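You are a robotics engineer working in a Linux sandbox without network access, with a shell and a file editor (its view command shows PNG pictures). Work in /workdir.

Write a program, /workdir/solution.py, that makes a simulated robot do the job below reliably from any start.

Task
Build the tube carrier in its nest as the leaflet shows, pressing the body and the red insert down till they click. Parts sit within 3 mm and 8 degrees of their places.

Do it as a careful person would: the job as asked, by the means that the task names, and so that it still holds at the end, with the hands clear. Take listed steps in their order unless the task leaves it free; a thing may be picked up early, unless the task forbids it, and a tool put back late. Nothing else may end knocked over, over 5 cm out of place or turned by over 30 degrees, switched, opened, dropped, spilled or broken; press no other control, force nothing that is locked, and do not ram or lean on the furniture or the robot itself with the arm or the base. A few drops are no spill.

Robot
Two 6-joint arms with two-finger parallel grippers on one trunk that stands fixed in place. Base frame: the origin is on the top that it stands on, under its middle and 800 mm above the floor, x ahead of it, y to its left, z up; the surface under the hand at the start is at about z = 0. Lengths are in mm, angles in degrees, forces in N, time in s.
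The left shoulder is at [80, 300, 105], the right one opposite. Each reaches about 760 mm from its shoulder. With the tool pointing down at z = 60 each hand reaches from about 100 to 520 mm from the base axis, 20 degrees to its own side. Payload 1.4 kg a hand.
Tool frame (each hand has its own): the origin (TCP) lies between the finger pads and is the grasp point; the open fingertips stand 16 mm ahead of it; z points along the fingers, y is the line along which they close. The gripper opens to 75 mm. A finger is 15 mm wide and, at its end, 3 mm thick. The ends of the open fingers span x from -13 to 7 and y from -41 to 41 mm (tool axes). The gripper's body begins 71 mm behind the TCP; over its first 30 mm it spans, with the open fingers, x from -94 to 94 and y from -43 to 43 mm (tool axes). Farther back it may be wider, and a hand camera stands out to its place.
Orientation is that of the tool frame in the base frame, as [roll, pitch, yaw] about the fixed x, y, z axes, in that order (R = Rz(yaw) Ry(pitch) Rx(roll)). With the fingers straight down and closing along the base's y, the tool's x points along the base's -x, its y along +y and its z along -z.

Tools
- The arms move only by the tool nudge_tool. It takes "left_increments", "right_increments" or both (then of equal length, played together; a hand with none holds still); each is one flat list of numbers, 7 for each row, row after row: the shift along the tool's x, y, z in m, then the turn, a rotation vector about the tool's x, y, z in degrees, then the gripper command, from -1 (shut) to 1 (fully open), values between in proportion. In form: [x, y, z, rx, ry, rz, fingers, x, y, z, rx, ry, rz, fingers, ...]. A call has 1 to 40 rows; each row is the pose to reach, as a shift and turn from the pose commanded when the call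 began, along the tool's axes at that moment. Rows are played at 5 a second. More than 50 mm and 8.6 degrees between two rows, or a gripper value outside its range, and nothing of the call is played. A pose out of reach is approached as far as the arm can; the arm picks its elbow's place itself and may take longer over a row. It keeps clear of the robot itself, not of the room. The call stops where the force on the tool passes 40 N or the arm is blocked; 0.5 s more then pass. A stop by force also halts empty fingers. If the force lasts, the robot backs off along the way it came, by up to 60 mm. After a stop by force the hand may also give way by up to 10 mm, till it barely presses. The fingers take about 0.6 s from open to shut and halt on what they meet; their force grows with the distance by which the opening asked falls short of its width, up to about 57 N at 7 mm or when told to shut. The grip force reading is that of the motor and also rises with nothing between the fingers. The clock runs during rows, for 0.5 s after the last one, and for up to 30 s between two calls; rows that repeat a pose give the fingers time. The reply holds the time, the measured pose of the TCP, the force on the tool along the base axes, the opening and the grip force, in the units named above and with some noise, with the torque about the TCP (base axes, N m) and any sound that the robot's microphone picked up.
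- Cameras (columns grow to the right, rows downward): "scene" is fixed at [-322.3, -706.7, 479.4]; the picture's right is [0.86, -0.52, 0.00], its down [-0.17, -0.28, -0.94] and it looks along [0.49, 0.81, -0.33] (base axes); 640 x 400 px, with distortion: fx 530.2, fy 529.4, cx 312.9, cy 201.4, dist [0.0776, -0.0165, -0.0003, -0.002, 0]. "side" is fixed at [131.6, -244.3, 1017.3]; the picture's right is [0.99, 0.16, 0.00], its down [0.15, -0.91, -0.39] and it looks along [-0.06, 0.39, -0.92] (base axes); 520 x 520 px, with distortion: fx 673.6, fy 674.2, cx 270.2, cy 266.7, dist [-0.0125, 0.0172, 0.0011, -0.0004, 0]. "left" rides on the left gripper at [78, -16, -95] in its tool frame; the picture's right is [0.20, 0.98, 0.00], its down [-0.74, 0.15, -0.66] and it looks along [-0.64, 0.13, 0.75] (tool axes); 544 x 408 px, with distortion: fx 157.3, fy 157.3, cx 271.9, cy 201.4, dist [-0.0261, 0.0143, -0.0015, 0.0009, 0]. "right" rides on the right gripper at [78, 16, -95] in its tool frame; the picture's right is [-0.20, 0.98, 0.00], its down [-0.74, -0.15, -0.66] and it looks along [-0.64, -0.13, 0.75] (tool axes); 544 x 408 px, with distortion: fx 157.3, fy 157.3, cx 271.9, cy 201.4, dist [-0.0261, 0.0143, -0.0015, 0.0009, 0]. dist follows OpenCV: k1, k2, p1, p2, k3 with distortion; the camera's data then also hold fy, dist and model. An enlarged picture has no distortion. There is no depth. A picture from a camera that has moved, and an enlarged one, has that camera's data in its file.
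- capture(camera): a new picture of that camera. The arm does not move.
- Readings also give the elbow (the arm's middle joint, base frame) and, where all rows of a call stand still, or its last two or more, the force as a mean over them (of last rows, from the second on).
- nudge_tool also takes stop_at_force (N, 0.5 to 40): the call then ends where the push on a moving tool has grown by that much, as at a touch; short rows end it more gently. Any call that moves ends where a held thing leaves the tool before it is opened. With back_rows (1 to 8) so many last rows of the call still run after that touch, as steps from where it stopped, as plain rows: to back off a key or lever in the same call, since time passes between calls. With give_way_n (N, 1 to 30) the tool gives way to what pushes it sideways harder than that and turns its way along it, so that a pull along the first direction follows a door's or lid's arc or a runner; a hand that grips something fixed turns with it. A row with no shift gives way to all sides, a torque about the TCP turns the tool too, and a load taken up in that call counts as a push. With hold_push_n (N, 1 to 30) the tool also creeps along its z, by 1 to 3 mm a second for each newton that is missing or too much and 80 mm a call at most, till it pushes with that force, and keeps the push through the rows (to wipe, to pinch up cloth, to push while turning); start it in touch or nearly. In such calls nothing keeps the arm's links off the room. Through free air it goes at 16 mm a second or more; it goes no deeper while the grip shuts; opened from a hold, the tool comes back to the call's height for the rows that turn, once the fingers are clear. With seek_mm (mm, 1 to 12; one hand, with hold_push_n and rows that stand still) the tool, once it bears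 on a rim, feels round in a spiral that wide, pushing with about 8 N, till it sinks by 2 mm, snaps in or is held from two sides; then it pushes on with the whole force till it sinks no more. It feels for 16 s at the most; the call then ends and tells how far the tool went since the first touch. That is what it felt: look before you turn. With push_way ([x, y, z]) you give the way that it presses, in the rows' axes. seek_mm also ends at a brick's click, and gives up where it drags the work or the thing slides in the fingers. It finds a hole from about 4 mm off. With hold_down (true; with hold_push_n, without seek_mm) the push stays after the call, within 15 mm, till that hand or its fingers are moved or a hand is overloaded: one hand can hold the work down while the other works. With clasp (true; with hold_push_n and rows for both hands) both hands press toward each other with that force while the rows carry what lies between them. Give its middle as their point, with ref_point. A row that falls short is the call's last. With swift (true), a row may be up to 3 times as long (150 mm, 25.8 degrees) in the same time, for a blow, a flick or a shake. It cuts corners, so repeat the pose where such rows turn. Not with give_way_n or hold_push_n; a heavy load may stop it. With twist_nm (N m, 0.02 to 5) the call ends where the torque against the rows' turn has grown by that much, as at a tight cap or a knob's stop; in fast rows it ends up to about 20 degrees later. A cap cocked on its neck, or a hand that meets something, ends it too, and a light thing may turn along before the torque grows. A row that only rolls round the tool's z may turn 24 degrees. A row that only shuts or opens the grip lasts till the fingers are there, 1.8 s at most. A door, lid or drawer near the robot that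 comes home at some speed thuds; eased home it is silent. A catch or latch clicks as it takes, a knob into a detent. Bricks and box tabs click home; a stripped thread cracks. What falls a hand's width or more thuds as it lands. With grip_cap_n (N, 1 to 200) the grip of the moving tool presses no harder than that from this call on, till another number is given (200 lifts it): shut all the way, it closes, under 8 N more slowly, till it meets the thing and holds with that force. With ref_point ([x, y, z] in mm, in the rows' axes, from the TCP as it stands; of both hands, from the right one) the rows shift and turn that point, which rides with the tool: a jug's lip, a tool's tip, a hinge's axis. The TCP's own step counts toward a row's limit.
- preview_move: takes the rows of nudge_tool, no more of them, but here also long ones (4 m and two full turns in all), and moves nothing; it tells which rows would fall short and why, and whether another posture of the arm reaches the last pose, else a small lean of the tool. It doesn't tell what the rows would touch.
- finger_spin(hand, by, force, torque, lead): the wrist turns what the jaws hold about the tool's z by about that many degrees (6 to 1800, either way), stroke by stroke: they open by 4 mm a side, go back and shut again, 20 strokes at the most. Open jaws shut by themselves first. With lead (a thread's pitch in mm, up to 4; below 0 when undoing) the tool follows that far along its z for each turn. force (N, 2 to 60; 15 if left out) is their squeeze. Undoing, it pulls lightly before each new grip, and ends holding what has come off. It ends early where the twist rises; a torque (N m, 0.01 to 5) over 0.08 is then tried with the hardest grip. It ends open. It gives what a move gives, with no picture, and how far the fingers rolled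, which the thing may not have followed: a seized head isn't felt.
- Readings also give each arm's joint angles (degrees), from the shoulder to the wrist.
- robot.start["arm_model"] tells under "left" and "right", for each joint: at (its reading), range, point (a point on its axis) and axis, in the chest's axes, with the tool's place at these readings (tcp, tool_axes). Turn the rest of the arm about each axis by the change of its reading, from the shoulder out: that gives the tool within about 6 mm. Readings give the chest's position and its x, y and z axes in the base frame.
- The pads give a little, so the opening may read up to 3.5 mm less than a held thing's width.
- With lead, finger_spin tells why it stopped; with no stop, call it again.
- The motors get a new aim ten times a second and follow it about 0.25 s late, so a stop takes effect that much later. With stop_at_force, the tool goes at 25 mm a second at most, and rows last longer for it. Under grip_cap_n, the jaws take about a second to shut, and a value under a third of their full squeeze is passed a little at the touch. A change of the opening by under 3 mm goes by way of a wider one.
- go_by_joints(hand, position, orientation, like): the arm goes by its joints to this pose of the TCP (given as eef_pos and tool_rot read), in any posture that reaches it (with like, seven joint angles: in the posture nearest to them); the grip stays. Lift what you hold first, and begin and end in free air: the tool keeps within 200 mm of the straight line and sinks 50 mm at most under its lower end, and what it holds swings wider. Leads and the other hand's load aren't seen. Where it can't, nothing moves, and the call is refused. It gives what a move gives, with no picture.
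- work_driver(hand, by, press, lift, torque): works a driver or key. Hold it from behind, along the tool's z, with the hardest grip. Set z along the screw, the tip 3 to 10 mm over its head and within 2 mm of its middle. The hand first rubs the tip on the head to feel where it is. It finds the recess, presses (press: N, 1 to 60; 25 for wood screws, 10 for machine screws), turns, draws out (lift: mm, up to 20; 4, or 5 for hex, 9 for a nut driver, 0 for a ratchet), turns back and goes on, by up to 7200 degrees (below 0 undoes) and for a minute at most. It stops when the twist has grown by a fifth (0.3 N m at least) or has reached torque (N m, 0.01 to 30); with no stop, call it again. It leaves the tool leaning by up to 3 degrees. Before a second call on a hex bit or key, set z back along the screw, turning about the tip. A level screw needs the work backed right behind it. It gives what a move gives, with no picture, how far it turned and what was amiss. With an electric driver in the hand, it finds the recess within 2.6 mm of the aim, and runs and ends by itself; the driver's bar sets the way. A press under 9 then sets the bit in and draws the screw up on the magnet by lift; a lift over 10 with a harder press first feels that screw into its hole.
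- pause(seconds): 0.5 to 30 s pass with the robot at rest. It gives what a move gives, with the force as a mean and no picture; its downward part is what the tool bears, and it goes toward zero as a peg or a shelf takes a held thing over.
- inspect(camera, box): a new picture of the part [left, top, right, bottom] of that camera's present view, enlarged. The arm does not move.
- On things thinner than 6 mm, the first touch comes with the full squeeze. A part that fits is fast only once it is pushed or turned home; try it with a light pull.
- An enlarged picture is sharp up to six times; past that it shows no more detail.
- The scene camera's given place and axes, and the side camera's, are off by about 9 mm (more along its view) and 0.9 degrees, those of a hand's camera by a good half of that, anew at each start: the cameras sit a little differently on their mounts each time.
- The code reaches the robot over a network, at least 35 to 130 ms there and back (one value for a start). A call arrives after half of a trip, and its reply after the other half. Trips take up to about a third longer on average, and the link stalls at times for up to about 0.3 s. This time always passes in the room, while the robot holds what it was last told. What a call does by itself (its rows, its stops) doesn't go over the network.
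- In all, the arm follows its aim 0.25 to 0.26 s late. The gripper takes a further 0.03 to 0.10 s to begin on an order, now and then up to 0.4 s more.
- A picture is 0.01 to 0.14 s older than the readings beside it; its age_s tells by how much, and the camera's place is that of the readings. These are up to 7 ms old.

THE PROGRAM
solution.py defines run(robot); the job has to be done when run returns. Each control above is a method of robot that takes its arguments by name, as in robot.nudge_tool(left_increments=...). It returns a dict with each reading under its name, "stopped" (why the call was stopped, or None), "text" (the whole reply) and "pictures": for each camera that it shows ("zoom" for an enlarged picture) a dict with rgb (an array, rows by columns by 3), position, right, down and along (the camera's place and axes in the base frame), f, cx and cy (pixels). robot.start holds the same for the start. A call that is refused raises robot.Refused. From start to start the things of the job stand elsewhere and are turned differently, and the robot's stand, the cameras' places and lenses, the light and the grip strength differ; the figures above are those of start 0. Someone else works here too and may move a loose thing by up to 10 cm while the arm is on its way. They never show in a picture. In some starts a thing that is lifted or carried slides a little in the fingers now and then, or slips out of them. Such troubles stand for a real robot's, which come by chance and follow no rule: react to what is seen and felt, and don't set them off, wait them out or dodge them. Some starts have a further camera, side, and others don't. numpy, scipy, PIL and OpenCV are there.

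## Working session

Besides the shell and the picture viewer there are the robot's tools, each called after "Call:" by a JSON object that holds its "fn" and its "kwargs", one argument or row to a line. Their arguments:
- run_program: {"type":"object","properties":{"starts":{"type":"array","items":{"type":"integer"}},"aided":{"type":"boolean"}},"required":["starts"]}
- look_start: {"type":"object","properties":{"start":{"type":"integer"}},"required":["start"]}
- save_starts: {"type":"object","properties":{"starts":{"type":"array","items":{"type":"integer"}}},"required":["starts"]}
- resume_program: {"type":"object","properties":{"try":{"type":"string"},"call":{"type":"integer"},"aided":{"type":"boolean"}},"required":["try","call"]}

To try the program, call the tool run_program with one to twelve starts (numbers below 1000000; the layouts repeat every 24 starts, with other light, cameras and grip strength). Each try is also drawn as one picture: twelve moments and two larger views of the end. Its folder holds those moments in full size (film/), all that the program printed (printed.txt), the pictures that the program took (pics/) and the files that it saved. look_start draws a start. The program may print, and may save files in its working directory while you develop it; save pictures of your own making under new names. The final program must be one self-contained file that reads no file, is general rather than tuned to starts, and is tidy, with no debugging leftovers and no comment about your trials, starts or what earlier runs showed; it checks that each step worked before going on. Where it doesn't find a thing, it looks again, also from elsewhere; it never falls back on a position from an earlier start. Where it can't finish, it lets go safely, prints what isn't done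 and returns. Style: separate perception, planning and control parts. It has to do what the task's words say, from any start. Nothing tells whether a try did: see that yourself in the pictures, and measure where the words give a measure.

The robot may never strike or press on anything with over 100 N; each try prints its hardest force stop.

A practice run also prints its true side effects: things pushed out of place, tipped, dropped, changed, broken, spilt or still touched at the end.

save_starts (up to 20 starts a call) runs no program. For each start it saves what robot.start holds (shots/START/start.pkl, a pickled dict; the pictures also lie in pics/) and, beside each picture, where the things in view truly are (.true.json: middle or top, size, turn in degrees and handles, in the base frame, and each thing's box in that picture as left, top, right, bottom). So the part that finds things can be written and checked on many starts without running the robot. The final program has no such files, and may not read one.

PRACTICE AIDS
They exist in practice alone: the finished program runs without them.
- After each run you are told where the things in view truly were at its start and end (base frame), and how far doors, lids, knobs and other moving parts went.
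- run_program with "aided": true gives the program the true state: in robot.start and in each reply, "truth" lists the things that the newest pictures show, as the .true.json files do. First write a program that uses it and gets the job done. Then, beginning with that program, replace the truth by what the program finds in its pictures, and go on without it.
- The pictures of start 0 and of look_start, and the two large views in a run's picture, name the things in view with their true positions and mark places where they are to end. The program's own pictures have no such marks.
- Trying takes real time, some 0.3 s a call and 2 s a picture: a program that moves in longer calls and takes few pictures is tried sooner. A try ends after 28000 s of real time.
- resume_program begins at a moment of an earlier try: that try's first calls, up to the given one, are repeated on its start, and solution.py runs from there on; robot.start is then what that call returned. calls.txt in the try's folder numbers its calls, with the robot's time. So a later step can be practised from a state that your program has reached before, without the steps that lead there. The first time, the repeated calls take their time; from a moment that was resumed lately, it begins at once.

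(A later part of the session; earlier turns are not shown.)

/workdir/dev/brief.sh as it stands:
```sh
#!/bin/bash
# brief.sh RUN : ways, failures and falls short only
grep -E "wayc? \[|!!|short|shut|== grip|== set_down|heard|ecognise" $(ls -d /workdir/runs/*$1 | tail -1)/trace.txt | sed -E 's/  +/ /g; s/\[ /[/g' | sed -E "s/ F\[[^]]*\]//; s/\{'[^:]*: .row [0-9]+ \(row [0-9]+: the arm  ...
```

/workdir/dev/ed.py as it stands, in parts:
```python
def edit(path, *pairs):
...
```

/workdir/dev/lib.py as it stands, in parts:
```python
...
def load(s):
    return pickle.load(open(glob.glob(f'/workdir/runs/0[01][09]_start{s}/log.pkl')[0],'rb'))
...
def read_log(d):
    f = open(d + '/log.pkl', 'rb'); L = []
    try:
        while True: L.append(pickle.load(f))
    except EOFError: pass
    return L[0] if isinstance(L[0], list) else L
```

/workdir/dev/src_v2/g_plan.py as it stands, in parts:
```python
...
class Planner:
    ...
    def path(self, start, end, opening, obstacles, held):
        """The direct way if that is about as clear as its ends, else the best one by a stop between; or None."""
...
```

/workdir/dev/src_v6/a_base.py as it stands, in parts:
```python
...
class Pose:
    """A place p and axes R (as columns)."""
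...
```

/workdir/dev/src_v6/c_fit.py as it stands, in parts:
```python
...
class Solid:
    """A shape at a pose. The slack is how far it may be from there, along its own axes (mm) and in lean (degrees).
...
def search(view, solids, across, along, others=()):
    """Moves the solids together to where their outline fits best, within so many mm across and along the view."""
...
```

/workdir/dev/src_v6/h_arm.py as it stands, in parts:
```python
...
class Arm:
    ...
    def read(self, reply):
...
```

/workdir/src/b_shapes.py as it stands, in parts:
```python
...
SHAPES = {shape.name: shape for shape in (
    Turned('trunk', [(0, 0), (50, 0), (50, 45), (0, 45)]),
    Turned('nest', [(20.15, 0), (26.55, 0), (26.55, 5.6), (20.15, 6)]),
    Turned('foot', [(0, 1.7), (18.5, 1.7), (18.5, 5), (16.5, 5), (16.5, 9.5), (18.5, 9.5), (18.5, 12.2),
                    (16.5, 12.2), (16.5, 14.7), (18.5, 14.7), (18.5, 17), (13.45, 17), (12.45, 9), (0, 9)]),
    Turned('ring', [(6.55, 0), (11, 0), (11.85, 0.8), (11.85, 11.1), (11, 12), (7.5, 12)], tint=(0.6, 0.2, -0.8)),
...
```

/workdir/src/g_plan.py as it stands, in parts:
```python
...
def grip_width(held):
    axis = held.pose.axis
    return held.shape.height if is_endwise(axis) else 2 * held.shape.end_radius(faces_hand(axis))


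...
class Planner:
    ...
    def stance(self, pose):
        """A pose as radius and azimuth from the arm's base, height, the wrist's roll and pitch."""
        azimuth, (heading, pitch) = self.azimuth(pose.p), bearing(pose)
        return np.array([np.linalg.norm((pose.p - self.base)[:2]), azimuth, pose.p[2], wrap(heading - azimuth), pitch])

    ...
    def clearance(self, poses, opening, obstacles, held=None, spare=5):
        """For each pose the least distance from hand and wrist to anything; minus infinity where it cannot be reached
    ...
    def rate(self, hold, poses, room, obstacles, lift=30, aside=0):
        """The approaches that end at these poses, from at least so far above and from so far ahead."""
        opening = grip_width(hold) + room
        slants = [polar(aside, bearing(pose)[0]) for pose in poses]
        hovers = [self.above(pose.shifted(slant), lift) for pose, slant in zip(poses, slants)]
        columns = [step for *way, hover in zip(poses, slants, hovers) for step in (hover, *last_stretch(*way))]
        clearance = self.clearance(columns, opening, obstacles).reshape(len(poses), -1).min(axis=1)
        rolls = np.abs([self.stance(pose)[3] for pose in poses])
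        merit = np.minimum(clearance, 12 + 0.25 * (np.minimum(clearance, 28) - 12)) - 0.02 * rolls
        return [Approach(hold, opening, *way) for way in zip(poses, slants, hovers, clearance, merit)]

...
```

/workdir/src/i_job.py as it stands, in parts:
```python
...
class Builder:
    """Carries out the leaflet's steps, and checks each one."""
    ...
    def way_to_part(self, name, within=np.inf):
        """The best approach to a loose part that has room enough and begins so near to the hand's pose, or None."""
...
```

```bash
cd /workdir; cat dev/hooks.py | cut -c1-200
```

```text
for m in ('survey', 'get_over', 'pick', 'place', 'grip', 'put_in', 'set_down', 'recover', 'withdraw', 'fetch', 'find', 'add'):
    if hasattr(Builder, m): _trace(Builder, m)
_trace(Bench, 'refresh', lambda b, r, e, n: _p('  refreshed trunk', _sol(b.trunk), 'clutter', [_sol(c) for c in b.clutter], 'leaflet', b.leaflet and b.leaflet.frame.p))
_trace(Eye, 'calibrate', lambda e, r: _p('  mount', e.mount.p, 'trust %.2f' % e.trust))
_V = [None]
_trace(Eye, 'zoom', lambda e, r, *a: _V.__setitem__(0, r))
_trace(Eye, 'wide', lambda e, r: _keep(r, [], [e.fingers()]))
def _ident(e, r, hints):
    _keep(_V[0], [r] if r else [], [e.fingers()])
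    _p('  #%d identify' % _N[0], [(h.name, round(h.score, 2)) for h in hints], hints[0].base, '->', r and _sol(r))
_trace(Eye, 'identify', _ident)
_best_resting = best_resting
_R = [None]
def best_resting(*a):
    _R[0] = _best_resting(*a); return _R[0]
def _recog(e, ok, shape, middle, doubt, known):
    r = _R[0]
    _keep(_V[0], [r], [e.fingers()])
    _p('  #%d recognise near' % _N[0], middle, '->', _sol(r), 'axis', r.pose.axis * 10, 'mid', r.middle, 'ev %.0f' % r.evidence, 'OK' if ok else 'no')
_trace(Eye, 'recognise', _recog)
def _look(e, r, solids, doubt, beside=()):
    _keep(_V[0], list(r) + e.arm.load(), [e.fingers()])
    t = '  #%d look ' % _N[0]
    if r: t += _sol(r[0]) + ''.join(' | %s %s %.2f' % (_name(s), r[0].pose.inner(s.pose.p), s.support) for s in r[1:])
    if r and _name(r[0]) != 'nest': t += ' in tool %s' % e.arm.pose.inner(r[0].pose.p)
    if e.arm.held:
        t += ' || held ' + _sol(e.arm.held)
        if r: w = e.arm.load()[0].pose; t += ' at %s lean %s' % (r[0].pose.inner(w.p), np.degrees(w.axis @ r[0].pose.R)[:2])
    _p(t)
_trace(Eye, 'look', _look)
_trace(Builder, 'way_to_part', lambda b, r, n, **k: _p('  way' + 'c' * len(k), b.arm.planner.stance(r.hover), 'clear %.0f merit %.0f open %.0f' % (r.clearance, r.merit, r.opening)) if r else _p('  no 
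_trace(Bench, 'check_seat', lambda b, r, e, n: r or _s('#%d check_seat %s False' % (_N[0], n)))
_trace(Arm, 'shut_on', lambda a, r, part: _p('  shut', r, 'op %.1f want %.1f' % (a.opening, grip_width(part)), r and 'upright pitch %.0f' % upright_pitch(a.held)))
```

```bash
cd /workdir; ls runs/056_start110/pics | head -60; cat dev/show.py; ls runs | tr '\n' ' '
```

```text
042_zoom.json
042_zoom.png
043_left.json
043_left.png
044_zoom.json
044_zoom.png
045_zoom.json
045_zoom.png
046_zoom.json
046_zoom.png
047_zoom.json
047_zoom.png
049_zoom.json
049_zoom.png
052_left.json
052_left.png
056_left.json
056_left.png
057_zoom.json
057_zoom.png
067_left.json
067_left.png
068_zoom.json
068_zoom.png
081_zoom.json
081_zoom.png
085_zoom.json
085_zoom.png
090_zoom.json
090_zoom.png
093_zoom.json
093_zoom.png
099_zoom.json
099_zoom.png
117_left.json
117_left.png
118_zoom.json
118_zoom.png
125_zoom.json
125_zoom.png
128_zoom.json
128_zoom.png
132_zoom.json
132_zoom.png
137_zoom.json
137_zoom.png
140_zoom.json
140_zoom.png
151_left.json
151_left.png
152_zoom.json
152_zoom.png
155_left.json
155_left.png
156_zoom.json
156_zoom.png
159_left.json
159_left.png
160_zoom.json
160_zoom.png
# usage: show.py RUN n n n ...   -> dev/a.png with the fits drawn
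exec(open('/workdir/dev/lib.py').read())
def run_dir(tag): return sorted(glob.glob('/workdir/runs/*%s' % tag))[-1]
def shots(tag):
    d = run_dir(tag); return read_log(d), pickle.load(open(d + '/fits.pkl', 'rb'))
def shot(L, F, n):
    p, R, ss, os = F[n]; pics = L[n][2]['pictures']
    v = View(pics.get('zoom') or next(iter(pics.values())), Pose(p, R))
    return v, [Solid(SHAPES[a], Pose(b, c), support=d) for a, b, c, d in ss], [Solid(Fingers(o), Pose(b, c)) for o, b, c in os]
def picture(v, solids, others, dots=True):
    im = (255 * (np.clip(v.rgb[:, :, ::-1], 0, 255) / 255) ** .8).astype('uint8').copy()
    for s in solids if dots else ():
        P, T = s.outline(v, [o for o in (*solids, *others) if o is not s])
        if len(P) == 0: continue
        uv = v.project(P); off, cl = find_edges(v, uv, v.normals(P, T), 2)
        for p, o, w in zip(uv, off, cl):
            cv2.circle(im, (int(p[0] * 16), int(p[1] * 16)), 14, (0, 255, 0) if w > .3 and abs(o) < 1 else (0, 255, 255), -1, cv2.LINE_AA, 4)
    return cv2.resize(im, (544, 408))
if __name__ == '__main__' and 'show.py' in sys.argv[0]:
    ims = []
    for a in sys.argv[1:]:
        if 'start' in a: L, F = shots(a); tag = a; continue
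        n = int(a); v, ss, os = shot(L, F, abs(n))
        ims.append(label(picture(v, ss, os, n > 0), '%s #%d ' % (tag, abs(n)) + ' '.join('%s %.2f' % (s.shape.name[:4], s.support) for s in ss)))
    sheet(ims, min(3, len(ims)) if len(ims) != 4 else 2)
003_start4 004_start4 005_start4 006_start4 007_start4 008_start4 009_start0 009_start1 009_start10 009_start11 009_start2 009_start3 009_start4 009_start5 009_start6 009_start7 009_start8 009_start9 010_start12 010_start13 010_start14 010_start15 010_start16 010_start17 010_start18 010_start19 010_start20 010_start21 010_start22 010_start23 011_start14 012_start14 013_start14 014_start1 014_start14 014_start15 014_start18 014_start21 014_start3 015_start0 015_start14 015_start5 016_start14 020_start13 021_start13 022_start13 023_start13 024_start15 025_start13 025_start20 025_start23 025_start37 026_start13 027_start13 027_start17 027_start18 027_start19 027_start20 027_start21 027_start22 027_start37 028_start19 028_start2 028_start21 028_start22 029_start0 029_start1 029_start3 029_start4 029_start5 029_start6 029_start7 029_start8 030_start1 031_start25 031_start27 031_start33 031_start34 031_start35 031_start38 031_start40 031_start47 032_start10 033_start10 034_start48 034_start49 034_start50 034_start51 034_start52 034_start53 034_start54 034_start55 034_start56 034_start57 034_start58 034_start59 035_start5 036_start60 036_start61 036_start62 036_start63 036_start64 036_start65 036_start66 036_start67 036_start68 036_start69 036_start70 036_start71 038_start65 039_start65 040_start65 041_start72 041_start73 041_start74 041_start75 041_start76 041_start77 041_start78 041_start79 041_start80 041_start81 041_start82 041_start83 042_start84 042_start85 042_start86 042_start87 042_start88 042_start89 042_start90 042_start91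 042_start92 042_start93 042_start94 042_start95 043_start14 043_start2 044_start2 045_start85 045_start86 045_start92 046_start13 047_start109 047_start13 047_start85 049_start92 050_start2 051_start100 051_start101 051_start102 051_start103 051_start104 051_start105 051_start106 051_start107 051_start96 051_start97 051_start98 051_start99 052_start108 052_start110 052_start111 052_start112 052_start113 052_start114 052_start115 052_start116 052_start117 052_start118 052_start119 052_start120 054_start113 055_start92 056_start110 
```

View /workdir/runs/056_start110/film.png

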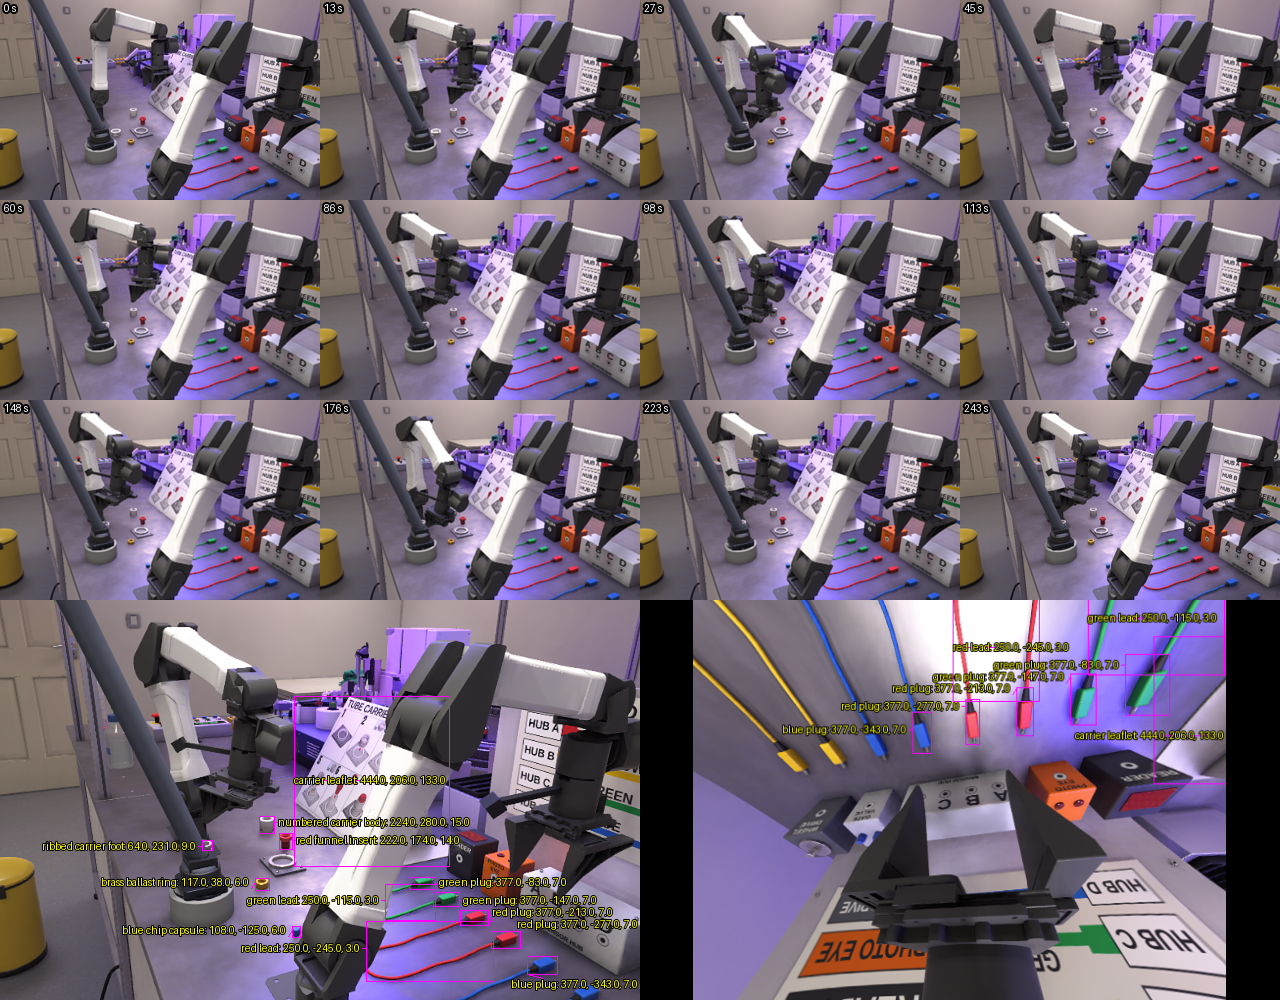

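```bash
cd /workdir; cp -r src dev/src_v7; python - <<'E'
import pickle,glob
exec(open('/workdir/dev/lib.py').read())
L=read_log('/workdir/runs/056_start110')
for n in (47,52,53,87,88):
    print(n, L[n][0], {k:v for k,v in L[n][1].items() if 'incre' not in k}); print(L[n][2]['text'][:700]); print()
E
```

```text
47 nudge_tool {'stop_at_force': 6}
time: 97.9
left_eef_pos: [79.7, 197.6, 31.3]
left_tool_rot: [-179.3, -10.0, 126.4]
left_wrist_force: [-0.1, 0.4, -0.7]
left_moment: [-0.02, 0.04, -0.01]
left_opening: 74.0
left_grip_force: 0.1
left_joint angles: [68.1, -14.9, 0.0, 141.9, 62.4, 86.9, 14.3]
left_elbow: [41.9, 348.5, 360.5]
right_eef_pos: [396.8, -296.5, 118.8]
right_tool_rot: [179.8, -2.2, 179.9]
right_wrist_force: [-0.4, 0.2, 0.1]
right_moment: [-0.02, 0.0, 0.0]
right_opening: 75.0
right_grip_force: 0.1
right_joint angles: [0.4, 26.7, 0.0, 73.4, 82.2, 89.8, 0.5]
right_elbow: [199.5, -297.1, 343.9]
left joints allow a turn about the tool's z of: [0.0, 0.0]
chest position: [0.0, -0.1, 104.9]
chest axes: [[1.0, 0.0, 0.0], [0.0, 

52 nudge_tool {'grip_cap_n': 40}
time: 106.6
left_eef_pos: [83.4, 200.4, 28.5]
left_tool_rot: [179.2, -9.6, 126.0]
left_wrist_force: [1.2, -0.8, 1.3]
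left_mean force: [1.62, 0.13, 0.82]
left_moment: [0.05, -0.1, 0.04]
left_opening: 45.3
left_grip_force: 31.4
left_joint angles: [68.3, -14.9, 0.0, 142.5, 61.8, 88.5, 14.0]
left_elbow: [41.9, 348.5, 360.5]
right_eef_pos: [396.8, -296.5, 118.8]
right_tool_rot: [179.8, -2.2, 179.9]
right_wrist_force: [0.5, -0.6, -0.3]
right_mean force: [0.16, -0.07, -0.04]
right_moment: [-0.01, -0.01, -0.02]
right_opening: 75.0
right_grip_force: 0.1
right_joint angles: [0.4, 26.7, 0.0, 73.4, 82.2, 89.8, 0.5]
right_elbow: [199.5, -297.1, 343.9]
left joints allow a turn about the tool's z of: [150.

53 nudge_tool {'grip_cap_n': 40}
time: 107.9
left_eef_pos: [81.7, 198.4, 28.3]
left_tool_rot: [179.9, -9.5, 125.9]
left_wrist_force: [0.7, -1.3, -0.2]
left_mean force: [0.85, -0.1, 0.16]
left_moment: [0.03, 0.01, -0.03]
left_opening: 57.1
left_grip_force: 0.1
left_joint angles: [68.3, -14.9, 0.0, 142.5, 61.6, 87.7, 14.0]
left_elbow: [41.9, 348.5, 360.5]
right_eef_pos: [396.8, -296.5, 118.8]
right_tool_rot: [179.8, -2.2, 179.9]
right_wrist_force: [-1.0, 0.1, 0.2]
right_mean force: [-0.09, -0.01, -0.03]
right_moment: [0.01, 0.01, -0.01]
right_opening: 75.0
right_grip_force: 0.0
right_joint angles: [0.4, 26.7, 0.0, 73.4, 82.2, 89.8, 0.5]
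right_elbow: [199.5, -297.1, 343.9]
left joints allow a turn about the tool's z of: [0.0, 

87 nudge_tool {'grip_cap_n': 40}
time: 174.3
left_eef_pos: [83.5, 190.2, 25.7]
left_tool_rot: [179.9, -18.0, 119.2]
left_wrist_force: [-0.7, 0.2, 0.0]
left_mean force: [0.76, -0.17, -0.14]
left_moment: [0.01, -0.01, 0.0]
left_opening: 0.3
left_grip_force: 0.1
left_joint angles: [70.2, -2.5, 0.0, 136.8, 63.5, 87.2, 9.0]
left_elbow: [63.5, 294.3, 367.0]
right_eef_pos: [396.8, -296.5, 118.8]
right_tool_rot: [179.8, -2.2, 179.9]
right_wrist_force: [-0.3, -0.2, -0.1]
right_mean force: [0.05, -0.07, 0.08]
right_moment: [-0.03, 0.0, 0.01]
right_opening: 75.0
right_grip_force: 0.1
right_joint angles: [0.4, 26.7, 0.0, 73.4, 82.2, 89.8, 0.5]
right_elbow: [199.5, -297.1, 343.9]
left joints allow a turn about the tool's z of: [140.0, -

88 nudge_tool {'grip_cap_n': 40}
time: 175.5
left_eef_pos: [83.0, 190.3, 25.5]
left_tool_rot: [-180.0, -17.9, 119.3]
left_wrist_force: [0.8, -0.2, 0.2]
left_mean force: [0.45, -0.55, -0.1]
left_moment: [0.01, -0.06, 0.0]
left_opening: 12.1
left_grip_force: 0.1
left_joint angles: [70.2, -2.6, 0.0, 136.9, 63.5, 87.0, 9.1]
left_elbow: [63.3, 294.7, 367.8]
right_eef_pos: [396.8, -296.6, 118.8]
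right_tool_rot: [179.8, -2.2, 179.9]
right_wrist_force: [0.9, 0.6, -0.2]
right_mean force: [0.03, -0.31, -0.06]
right_moment: [0.01, 0.02, 0.0]
right_opening: 75.0
right_grip_force: 0.0
right_joint angles: [0.4, 26.7, 0.0, 73.4, 82.2, 89.8, 0.5]
right_elbow: [199.5, -297.1, 343.9]
left joints allow a turn about the tool's z of: [140.0, -1
```

```bash
cd /workdir; python dev/show.py 056_start110 -46 -51 -66 -83 -86 -95 2>&1 | tail -3; grep -n "" runs/056_start110/calls.txt | sed -n 1,5p
```

```text
1:1 0.1 s inspect
2:2 0.5 s capture
3:3 3.5 s inspect
4:4 3.9 s inspect
5:5 4.3 s preview_move
```

View /workdir/dev/a.png

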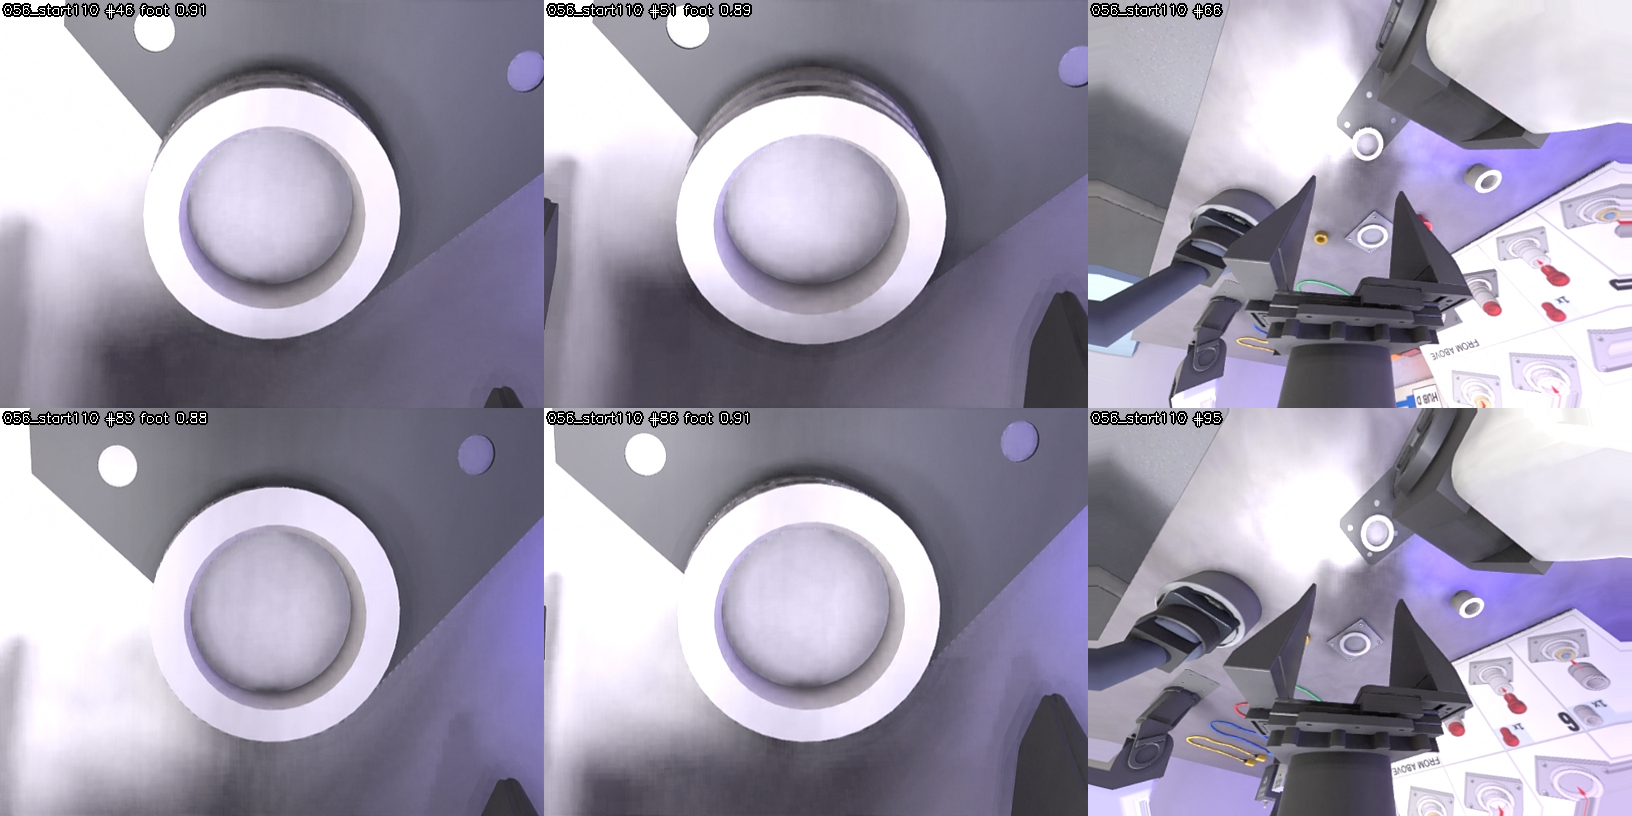

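```bash
cd /workdir; for r in 047_start13 047_start85 047_start109; do dev/brief.sh $r | grep -E "way|shut" | head -12; echo; done; grep -l "open 74\|open 61\|open 70\|open 64\|open 49" runs/05[12]*/trace.txt; ls -t dev/an6*.py dev/e7*.py | head -4; cat dev/an69.py | head -60
```

```text
 way [199.7 -37. 105. -109.8 0.1] clear 25 merit 14 open 53
 wayc [206. -35.3 105. -79.7 -1.3] clear 28 merit 16 open 53
 way [206.2 -35.3 105. -49.8 -1.1] clear 27 merit 16 open 53
 shut True op 36.0 want 37.0 upright pitch -0
 way [127.2 -91.5 105. 20. -8.7] clear 3 merit -0 open 61
 wayc [125.5 -91.7 105. 10.2 -9.5] clear 2 merit -1 open 61
 way [125.5 -91.7 105. 10.2 -9.5] clear 2 merit -1 open 40
 shut True op 23.2 want 23.7 upright pitch -10
 way [167.5 -108.5 105. 90. 1.4] clear 24 merit 15 open 28
 wayc [172.7 -108.7 105. 100. 1.6] clear 24 merit 14 open 28
 way [172.7 -108.7 105. 100. 1.6] clear 24 merit 14 open 28
 shut True op 10.5 want 11.8 upright pitch -1

 way [201.1 -36.8 105. -49.8 -2. ] clear 20 merit 14 open 53
 wayc [203.4 -36. 105. -49.7 -1. ] clear 25 merit 16 open 53
 way [203.4 -36. 105. -49.7 -1. ] clear 25 merit 16 open 53
 shut True op 36.1 want 37.0 upright pitch 0
 way [126.1 -92.1 105. 19.6 -10.5] clear -19 merit -22 open 61
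 wayc [125.1 -91.2 105. 10.1 -10. ] clear -1 merit -4 open 61
 way [125.1 -91.2 105. 10.1 -10. ] clear -1 merit -4 open 61
 shut True op 22.9 want 23.7 upright pitch -11
 way [167. -108.1 105. 90.1 1.6] clear 23 merit 14 open 28
 wayc [171.9 -108.4 105. 90.1 2. ] clear 24 merit 15 open 28
 way [171.9 -108.4 105. 90.1 2. ] clear 24 merit 15 open 28
 shut True op 10.8 want 11.8 upright pitch -1

 way [200.2 -36.9 105. -109.8 0.3] clear 26 merit 15 open 53
 wayc [206.3 -35.2 105. -89.7 -1.4] clear 28 merit 16 open 53
 way [206.7 -35.2 105. -49.7 -1. ] clear 27 merit 16 open 53
 shut True op 36.0 want 37.0 upright pitch 0
 way [127.1 -91.5 105. 20. -8.4] clear 3 merit -0 open 61
 wayc [125.1 -91.7 105. 10.2 -9.5] clear 3 merit -0 open 61
 way [125.1 -91.7 105. 10.2 -9.5] clear 3 merit -0 open 61
 shut True op 22.8 want 23.7 upright pitch -10
 way [167.7 -108.4 105. 89.9 0.4] clear 24 merit 14 open 28
 wayc [171.8 -108.6 105. 100. 1. ] clear 22 merit 14 open 28
 way [171.8 -108.6 105. 100. 1. ] clear 22 merit 14 open 28
 shut True op 10.5 want 11.8 upright pitch -1

runs/052_start110/trace.txt
runs/052_start113/trace.txt
dev/e71.py
dev/an69.py
dev/an68.py
dev/an67.py
exec(open('/workdir/dev/an63.py').read().split('def model')[0])
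C=np.einsum('nij,nkj->nki',Rm,H)+P[:,None]; sh=J[:,1:2]; el=J[:,2:3]
rest=np.minimum((Rod(sh-25*Z,sh,42).distance(C)-rad).min(1),(Rod(sh,el,28).distance(C)-rad).min(1))
def posts(x): return np.min([Post(np.array([0,y,0]),x[0],x[2]).distance(C) for y in np.linspace(-x[1],x[1],5)],axis=0)
def rod(x): return Rod(np.array([0,-x[1],x[2]]),np.array([0,x[1],x[2]]),x[0]).distance(C)
def cut(x): return np.maximum(rod(x),C[...,2]-68)
def rod2(x): return np.minimum(rod(x),rod((x[0],x[1],x[3])))
m=(rest>7)&(D[:,2]<100); print(m.sum())
for f,x0 in ((cut,[47,68,33]),):
    g=lambda x:(f(x)-rad).min(1)[m]
    s=least_squares(g,x0,loss='soft_l1',f_scale=2); r=g(s.x); print(f.__name__,s.x.round(1),np.percentile(r,[0,5,25,50,75,95,100]).round(1))
    print('    by z',[(int(v),round(float(np.median(r[D[m,2]==v])),1)) for v in np.unique(D[m,2])],'by az',[(int(v),round(float(np.median(r[D[m,1]==v])),1)) for v in np.unique(D[m,1])])
    q=(D[m,3]>=0)&(D[m,3]<=50)&(D[m,4]<0); print('    roll 0-50, pitched',[(int(v),round(float(np.median(r[q&(D[m,2]==v)])),1)) for v in np.unique(D[m,2][q])])
```

```bash
cd /workdir; cat dev/e71.py | head -80; ls -t dev/*.py | head -8; cat dev/ed.py
```

```text
import sys; sys.path.insert(0,'/workdir/dev')
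from ed import edit
edit('/workdir/src/g_plan.py',
("""GRIP_ROOMS = 16, 9, 37      # how much wider than a part the fingers open: freely, in tight places, and astride
""","""FREE, TIGHT, ASTRIDE = 16, 9, 37    # how much wider than a part the fingers open
"""),
("LEANS = -35, 42             # the pitches","LEANS = -35, 42                     # the pitches"),
('''    """All that lies within a radius of a line between two points."""
    start: np.ndarray
    end: np.ndarray
    radius: float
''','''    """All that lies within a radius of a line between two points, up to a height."""
    start: np.ndarray
    end: np.ndarray
    radius: float
    top: float = np.inf
'''),
("        return np.linalg.norm(offset - share[..., None] * line, axis=-1) - self.radius\n",
 "        side = np.linalg.norm(offset - share[..., None] * line, axis=-1) - self.radius\n"
 "        return np.maximum(side, points[..., 2] - self.top)\n"),
(("def end_hold(shape, pitch):","def is_endwise"),'''def end_hold(shape, pitch, aside=0):
    """How a standing part is to lie in the tool frame when it is gripped, so far off centre on the camera's side."""
    ahead, _, up = pointing_down(0, pitch)
    tip = Fingers.CENTRE - aside * ahead
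    top = min(Fingers.CORNERS @ up) + FITS[shape.name].grip_depth
    return Solid.about(shape, tip + up * (top - shape.height / 2 - up @ tip), up)


'''),
("between_pads(axis), np.array([0.5, 0, Fingers.TIP - min(shape.radius - 4.5, 3.5)])","between_pads(axis), Fingers.CENTRE - min(shape.radius - 4.5, 3.5) * Z"),
('''def fingertips_over(held):''','''def is_handy(held):
    """Whether a part is held so that it can be put in: about upright, and by its middle."""
    return abs(upright_pitch(held)) < 33 and off_line(Fingers.CENTRE - held.pose.p, held.pose.axis) < 5.5


def fingertips_over(held):'''),
(("def last_stretch(pose):","    hold: Solid"),'''def last_stretch(pose, slant):
    """The poses by which the hand comes down at the end of an approach. Up to the last it keeps off by the slant."""
    return [pose.shifted(35 * Z + slant), pose.shifted(16 * Z + slant), pose]


@dataclass
class Approach:
    """A way down: the part as held, the fingers' opening, the pose at its end, how far to the side the hand comes
    down, the pose at its beginning, the least clearance and how good it is."""
'''),
("    pose: Pose\n    hover: Pose\n","    pose: Pose\n    slant: np.ndarray\n    hover: Pose\n"),
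("    PITCHES = (0, -10, 10, -20, 20, -28)\n","    PITCHES = (0, -10, 10, -20, 20, -28, 30, 40)\n"),
("""        own = [*(Post(self.base + y * Y, 40, 68) for y in range(-70, 71, 35)),
""","""        own = [Rod(self.base + (0, -66, 44), self.base + (0, 66, 44), 47, top=68),
"""),
(("    def rate(self, hold, poses","        clearance = self.clearance(columns"),'''    def rate(self, hold, poses, room, obstacles, lift=30, aside=0):
        """The approaches that end at these poses, from at least so far above and from so far ahead."""
        opening = grip_width(hold) + room
        slants = [polar(aside, bearing(pose)[0]) for pose in poses]
        hovers = [self.above(pose.shifted(slant), lift) for pose, slant in zip(poses, slants)]
        columns = [step for *way, hover in zip(poses, slants, hovers) for step in (hover, *last_stretch(*way))]
'''),
("zip(poses, hovers, clearance, merit)]","zip(poses, slants, hovers, clearance, merit)]"),
("    def end_approaches(self, hold, target, room, obstacles, lift=30):","    def end_approaches(self, hold, target, room, obstacles, **options):"),
("room, obstacles, lift)\n        return [replace(way, merit=way.merit - 0.25","room, obstacles, **options)\n        return [replace(way, merit=way.merit - 0.25"),
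("for stance in stances], GRIP_ROOMS[0], obstacles)\n        next_pitch","for stance in stances], FREE, obstacles)\n        next_pitch"),
("for stance in stances], GRIP_ROOMS[0], obstacles)\n        for way","for stance in stances], FREE, obstacles)\n        for way"),
("""        strays = [pose.shifted(play * side) for pose in last_stretch(way.pose) for side in (X, Y, -X, -Y)]
""","""        strays = [pose.shifted(play * side) for pose in last_stretch(way.pose, way.slant) for side in (X, Y, -X, -Y)]
"""))
edit('/workdir/src/b_shapes.py',
("    CORNERS = np.array([(-4.5, 0, TIP), (7, 0, TIP)])\n","    CENTRE, CORNERS = np.array([0.5, 0, TIP]), np.array([(-4.5, 0, TIP), (7, 0, TIP)])\n"))
edit('/workdir/src/i_job.py',
("end_approaches(hold, seat, GRIP_ROOMS[0], self.obstacles('nest'), lift))","end_approaches(hold, seat, FREE, self.obstacles('nest'), lift=lift))"),
(("    def ways_to_standing(self","            ways = [way for way in ways if self.has_room"),'''    def ways_to_standing(self, part, room, aside):
        """Approaches to an upright part, rated by the room both to pick it up and to put it in. Those count least
        after which it has to be set down and gripped anew."""
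        planner, obstacles, ways = self.arm.planner, self.obstacles(part.shape.name), []
        for pitch in planner.PITCHES:
            hold = end_hold(part.shape, pitch, aside)
            onward = self.way_to_seat(hold).merit if is_handy(hold) else -10
            ways += [replace(way, merit=min(way.merit, onward) + 0.1 * way.merit)
                     for way in planner.end_approaches(hold, part.pose, room, obstacles, aside=aside)]
            if self.merit(self.best(ways)) > 12:
dev/resume_tmp.py
dev/resume_at.py
dev/e71.py
dev/an69.py
dev/an68.py
dev/an67.py
dev/an66.py
dev/an65.py
def edit(path, *pairs):
    s = open(path).read()
    for a, b in pairs:
        if isinstance(a, tuple):
            i = s.index(a[0]); j = s.index(a[1], i) if a[1] else len(s); s = s[:i] + b + s[j:]
        else:
            assert s.count(a) == 1, (path, a, s.count(a)); s = s.replace(a, b)
    open(path, 'w').write(s)
```

```bash
cd /workdir; grep -l "way_to_part" dev/an*.py; sed -n 1,60p dev/an68.py; cat dev/lib.py | head -40
```

```text
exec(open('/workdir/dev/lib.py').read())
S,res,total=pickle.load(open('/workdir/dev/dead.pkl','rb'))
for s,r in zip(S,res):
    if r[2]<1:
        p=s[2]; print('%s(%.0f,%.0f) r%.0f az%.0f: %.0f'%(s[1][:4],p[0],p[1],level_distance(p,np.array([60,300,0])),np.degrees(np.arctan2(p[1]-300,p[0]-60)),r[2]),end='; ')
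import glob, pickle, sys, time
for _f in sorted(glob.glob('/workdir/src/*.py')):
    exec(compile(open(_f).read(), _f, 'exec'))
np.set_printoptions(precision=2, suppress=True, linewidth=200)
def load(s):
    return pickle.load(open(glob.glob(f'/workdir/runs/0[01][09]_start{s}/log.pkl')[0],'rb'))
def reading(r, side='left'):
    return Pose(r[side+'_eef_pos'], Rotation.from_euler('xyz', r[side+'_tool_rot'], degrees=True).as_matrix())
def given(pic):
    return Pose(pic['position'], np.array([pic['right'], pic['down'], pic['along']]).T)
def draw(view, solids, others=(), size=400, gamma=.8):
    pts=[]; 
    for s in solids:
        P,T=s.outline(view,[o for o in (*solids,*others) if o is not s])
        if len(P)==0: continue
        uv=view.project(P); off,cl=find_edges(view,uv,view.normals(P,T),2); pts.append((uv,off,cl))
    uv,off,cl=(np.concatenate(x) for x in zip(*pts))
    lo=uv.min(0); hi=uv.max(0); mid=(lo+hi)/2; half=(hi-lo).max()/2*1.15+4; k=size/2/half
    M=np.array([[k,0,size/2-k*mid[0]],[0,k,size/2-k*mid[1]]])
    im=cv2.warpAffine((255*(view.rgb[:,:,::-1]/255)**gamma).astype('uint8'),M,(size,size),flags=cv2.INTER_CUBIC)
    for p,o,w in zip(uv,off,cl):
        q=M@np.r_[p,1]
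        cv2.circle(im,(int(q[0]*16),int(q[1]*16)),14,(0,255,0) if w>.3 and abs(o)<1 else (0,255,255),-1,cv2.LINE_AA,4)
    return im
def label(im,t):
    cv2.putText(im,t,(3,14),0,.45,(0,0,0),3); cv2.putText(im,t,(3,14),0,.45,(255,255,255),1); return im
def sheet(ims,n,path='/workdir/dev/a.png'):
    ims=list(ims)+[np.zeros_like(ims[0])]*(-len(ims)%n)
    cv2.imwrite(path,np.vstack([np.hstack(ims[i:i+n]) for i in range(0,len(ims),n)]))
def wide_view(pic, hand, mount, opening=75):
    v=View(pic,hand@mount); f=Fingers(opening)
    for side in (-1,1): v.cover(hand.outer(f.surface(side)))
    v.cover(hand.outer([(x,y,z) for x in (-94,7) for y in (-45,45) for z in (-62,-101)]))
    return v
def survey_views(s):
    mounts={s:Pose(*m) for s,m in pickle.load(open('/workdir/dev/mounts.pkl','rb')).items()}
    L=load(s); st=L[0][2]
    views=[wide_view(st['pictures']['left'],reading(st),mounts[s])]
    for n,k,r in L:
        if n=='nudge_tool': hand=reading(r)
```

```bash
cd /workdir; python - <<'E'
import sys; sys.path.insert(0,'/workdir/dev')
from ed import edit
edit('/workdir/src/g_plan.py',
('''        """The approaches that end at these poses, from at least so far above and from so far ahead."""
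''','''        """The approaches that end at these poses, from at least so far above and from so far ahead. There the fingers
        need room both open and shut."""
'''),
('''        rolls = np.abs([self.stance(pose)[3] for pose in poses])
''','''        clearance = np.minimum(clearance, self.clearance(poses, grip_width(hold), obstacles))
        rolls = np.abs([self.stance(pose)[3] for pose in poses])
'''))
E
cat > dev/an70.py <<'E'
exec(open('/workdir/dev/lib.py').read())
class Fake:
    Refused=RuntimeError
    start=pickle.load(open('/workdir/shots/110/start.pkl','rb'))
def fresh(nest=(200,100)):
    b=Builder(Fake()); b.arm.allows=lambda p: True; b.arm.set_jaws=lambda o: None
    b.bench.seen['nest']=Solid(SHAPES['nest'],Pose((*nest,6)))
    return b
if 'an70' in sys.argv[0]:
  for name,xy in (('ring',(50,174)),('foot',(69,208)),('foot',(117,251)),('foot',(15,80)),('capsule',(54,48)),('foot',(69,195)),('foot',(69,185)),('body',(69,190)),('foot',(100,215)),('body',(146,247))):
    b=fresh(); b.bench.seen[name]=Solid(SHAPES[name],Pose((*xy,0))); t=time.process_time()
    w=b.way_to_part(name)
    print(name,xy, w and (b.arm.planner.stance(w.pose).round(0),'clear %.0f merit %.0f open %.0f slant %.0f'%(w.clearance,w.merit,w.opening,np.linalg.norm(w.slant))),'%.1fs'%(time.process_time()-t))
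E
python dev/an70.py; echo; cp -r src /tmp/src_new; cp dev/src_v7/g_plan.py src/; python dev/an70.py; cp /tmp/src_new/g_plan.py src/; rm -r /tmp/src_new
```

```text
ring (50, 174) (array([130., -94.,  23.,  10., -10.]), 'clear 2 merit -0 open 40 slant 0') 11.2s
foot (69, 208) None 10.7s
foot (117, 251) (array([ 86., -35.,  25.,  34., -10.]), 'clear 5 merit -10 open 46 slant 11') 11.1s
foot (15, 80) (array([ 217., -102.,   26.,   21.,   30.]), 'clear 7 merit -1 open 53 slant 0') 2.7s
capsule (54, 48) (array([247., -90.,  22., 129., -28.]), 'clear 13 merit 3 open 28 slant 0') 2.7s
foot (69, 195) (array([118., -83.,  25.,  18., -10.]), 'clear 3 merit -10 open 46 slant 11') 11.3s
foot (69, 185) (array([118., -85.,  25.,  19., -10.]), 'clear 1 merit -2 open 74 slant 0') 11.7s
body (69, 190) (array([123., -83.,  32.,  18., -10.]), 'clear 5 merit -10 open 41 slant 10') 11.9s
foot (100, 215) (array([ 96., -64.,  25.,  39., -10.]), 'clear -0 merit -4 open 74 slant 0') 12.0s
body (146, 247) (array([103., -30.,  32.,  39., -10.]), 'clear 20 merit 12 open 48 slant 0') 3.1s

ring (50, 174) (array([130., -94.,  23.,  10., -10.]), 'clear 2 merit -0 open 40 slant 0') 9.6s
foot (69, 208) (array([105., -81.,  25.,  26., -10.]), 'clear -1 merit -10 open 74 slant 11') 9.8s
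foot (117, 251) (array([ 85., -33.,  25.,  43., -10.]), 'clear 5 merit -10 open 74 slant 11') 10.2s
foot (15, 80) (array([ 217., -102.,   26.,   21.,   30.]), 'clear 7 merit -1 open 53 slant 0') 2.6s
capsule (54, 48) (array([247., -90.,  22., 129., -28.]), 'clear 14 merit 3 open 28 slant 0') 2.5s
foot (69, 195) (array([117., -82.,  25.,  27., -10.]), 'clear 5 merit -10 open 74 slant 11') 9.6s
foot (69, 185) (array([118., -85.,  25.,  19., -10.]), 'clear 2 merit -1 open 74 slant 0') 9.3s
body (69, 190) (array([113., -85.,  32.,  19., -10.]), 'clear -2 merit -5 open 69 slant 0') 9.2s
foot (100, 215) (array([ 94., -65.,  24.,  40.,   0.]), 'clear 3 merit 2 open 74 slant 0') 9.3s
body (146, 247) (array([103., -30.,  32.,  39., -10.]), 'clear 20 merit 12 open 48 slant 0') 2.6s
```

```bash
cd /workdir; cat > dev/an71.py <<'E'
import glob,re,collections
C=collections.Counter()
for f in sorted(glob.glob('/workdir/runs/04[127]_*/trace.txt')+glob.glob('/workdir/runs/05[12]_*/trace.txt')):
    sec=None
    for l in open(f):
        if l.startswith('== grip'): sec=[]
        elif sec is not None:
            sec.append(l)
            if l.startswith('  shut') or '!!' in l:
                n=sum('feel' in x for x in sec); looks=[x for x in sec if ' look ' in x]
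                name=looks[0].split()[2] if looks else '?'
                C[name,n,l.split()[1][:5]]+=1
                if n>=3: print(f.split('/')[-2],name,[re.search(r'in tool (\[[^]]*\])',x).group(1) for x in looks[-3:]],l.strip()[:60])
                sec=None
for k in sorted(C): print(k,C[k])
E
python dev/an71.py
```

```text
041_start74 capsule ['[-0.2 -0.4 24.5]', '[ 0.   0.2 20.8]', '[ 0.6 -0.5 21.3]'] shut True op 10.6 want 11.8 upright pitch -2
041_start76 foot ['[-0.2  0.4 23.5]', '[ 0.1  0.4 23.2]', '[ 1.1 -0.8 24.4]'] shut True op 35.7 want 37.0 upright pitch -0
041_start78 ring ['[ 2.1  0.2 21.4]', '[-1.9  0.9 21. ]', '[-1.1  0.8 20.2]'] shut True op 22.2 want 23.7 upright pitch -0
042_start86 capsule ['[ 0.2 -0.8 23.3]', '[ 0.7 -1.5 24.1]', '[ 0.7  0.5 21.7]'] shut True op 10.4 want 11.8 upright pitch 0
042_start87 body ['[ 0.6 -0.8 32.2]', '[-1.1  0.3 29.3]', '[ 0.7  0.4 31. ]'] shut True op 31.6 want 32.4 upright pitch 0
042_start93 capsule ['[-0.1  1.1 23.4]', '[-0.5  0.9 23.3]', '[ 1.9  0.2 20.3]'] shut True op 10.8 want 11.8 upright pitch -0
042_start95 capsule ['[-0.3 -0.1 20.5]', '[-1.5  0.  20.6]', '[ 1.3 -0.1 22.4]'] shut True op 10.5 want 11.8 upright pitch -2
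051_start104 capsule ['[ 2.7 -1.  18.6]', '[-2.5 -0.4 23.9]', '[-1.4  0.5 23.2]'] shut True op 10.7 want 11.8 upright pitch -2
051_start106 capsule ['[ 2.8 -1.2 20.1]', '[-3.8  0.8 26.7]', '[ 0.6  1.3 20.4]'] shut True op 10.5 want 11.8 upright pitch 2
('body', 0, '!!') 4
('body', 1, 'True') 45
('body', 2, 'True') 6
('body', 3, 'True') 1
('capsule', 1, 'True') 31
('capsule', 2, '!!') 1
('capsule', 2, 'True') 11
('capsule', 3, 'True') 6
('foot', 0, '!!') 11
('foot', 1, 'True') 44
('foot', 2, 'True') 6
('foot', 3, 'True') 1
('insert', 0, '!!') 1
('insert', 1, 'True') 50
('insert', 2, 'True') 6
('ring', 0, '!!') 3
('ring', 1, 'True') 44
('ring', 2, 'True') 4
('ring', 3, 'True') 1
```

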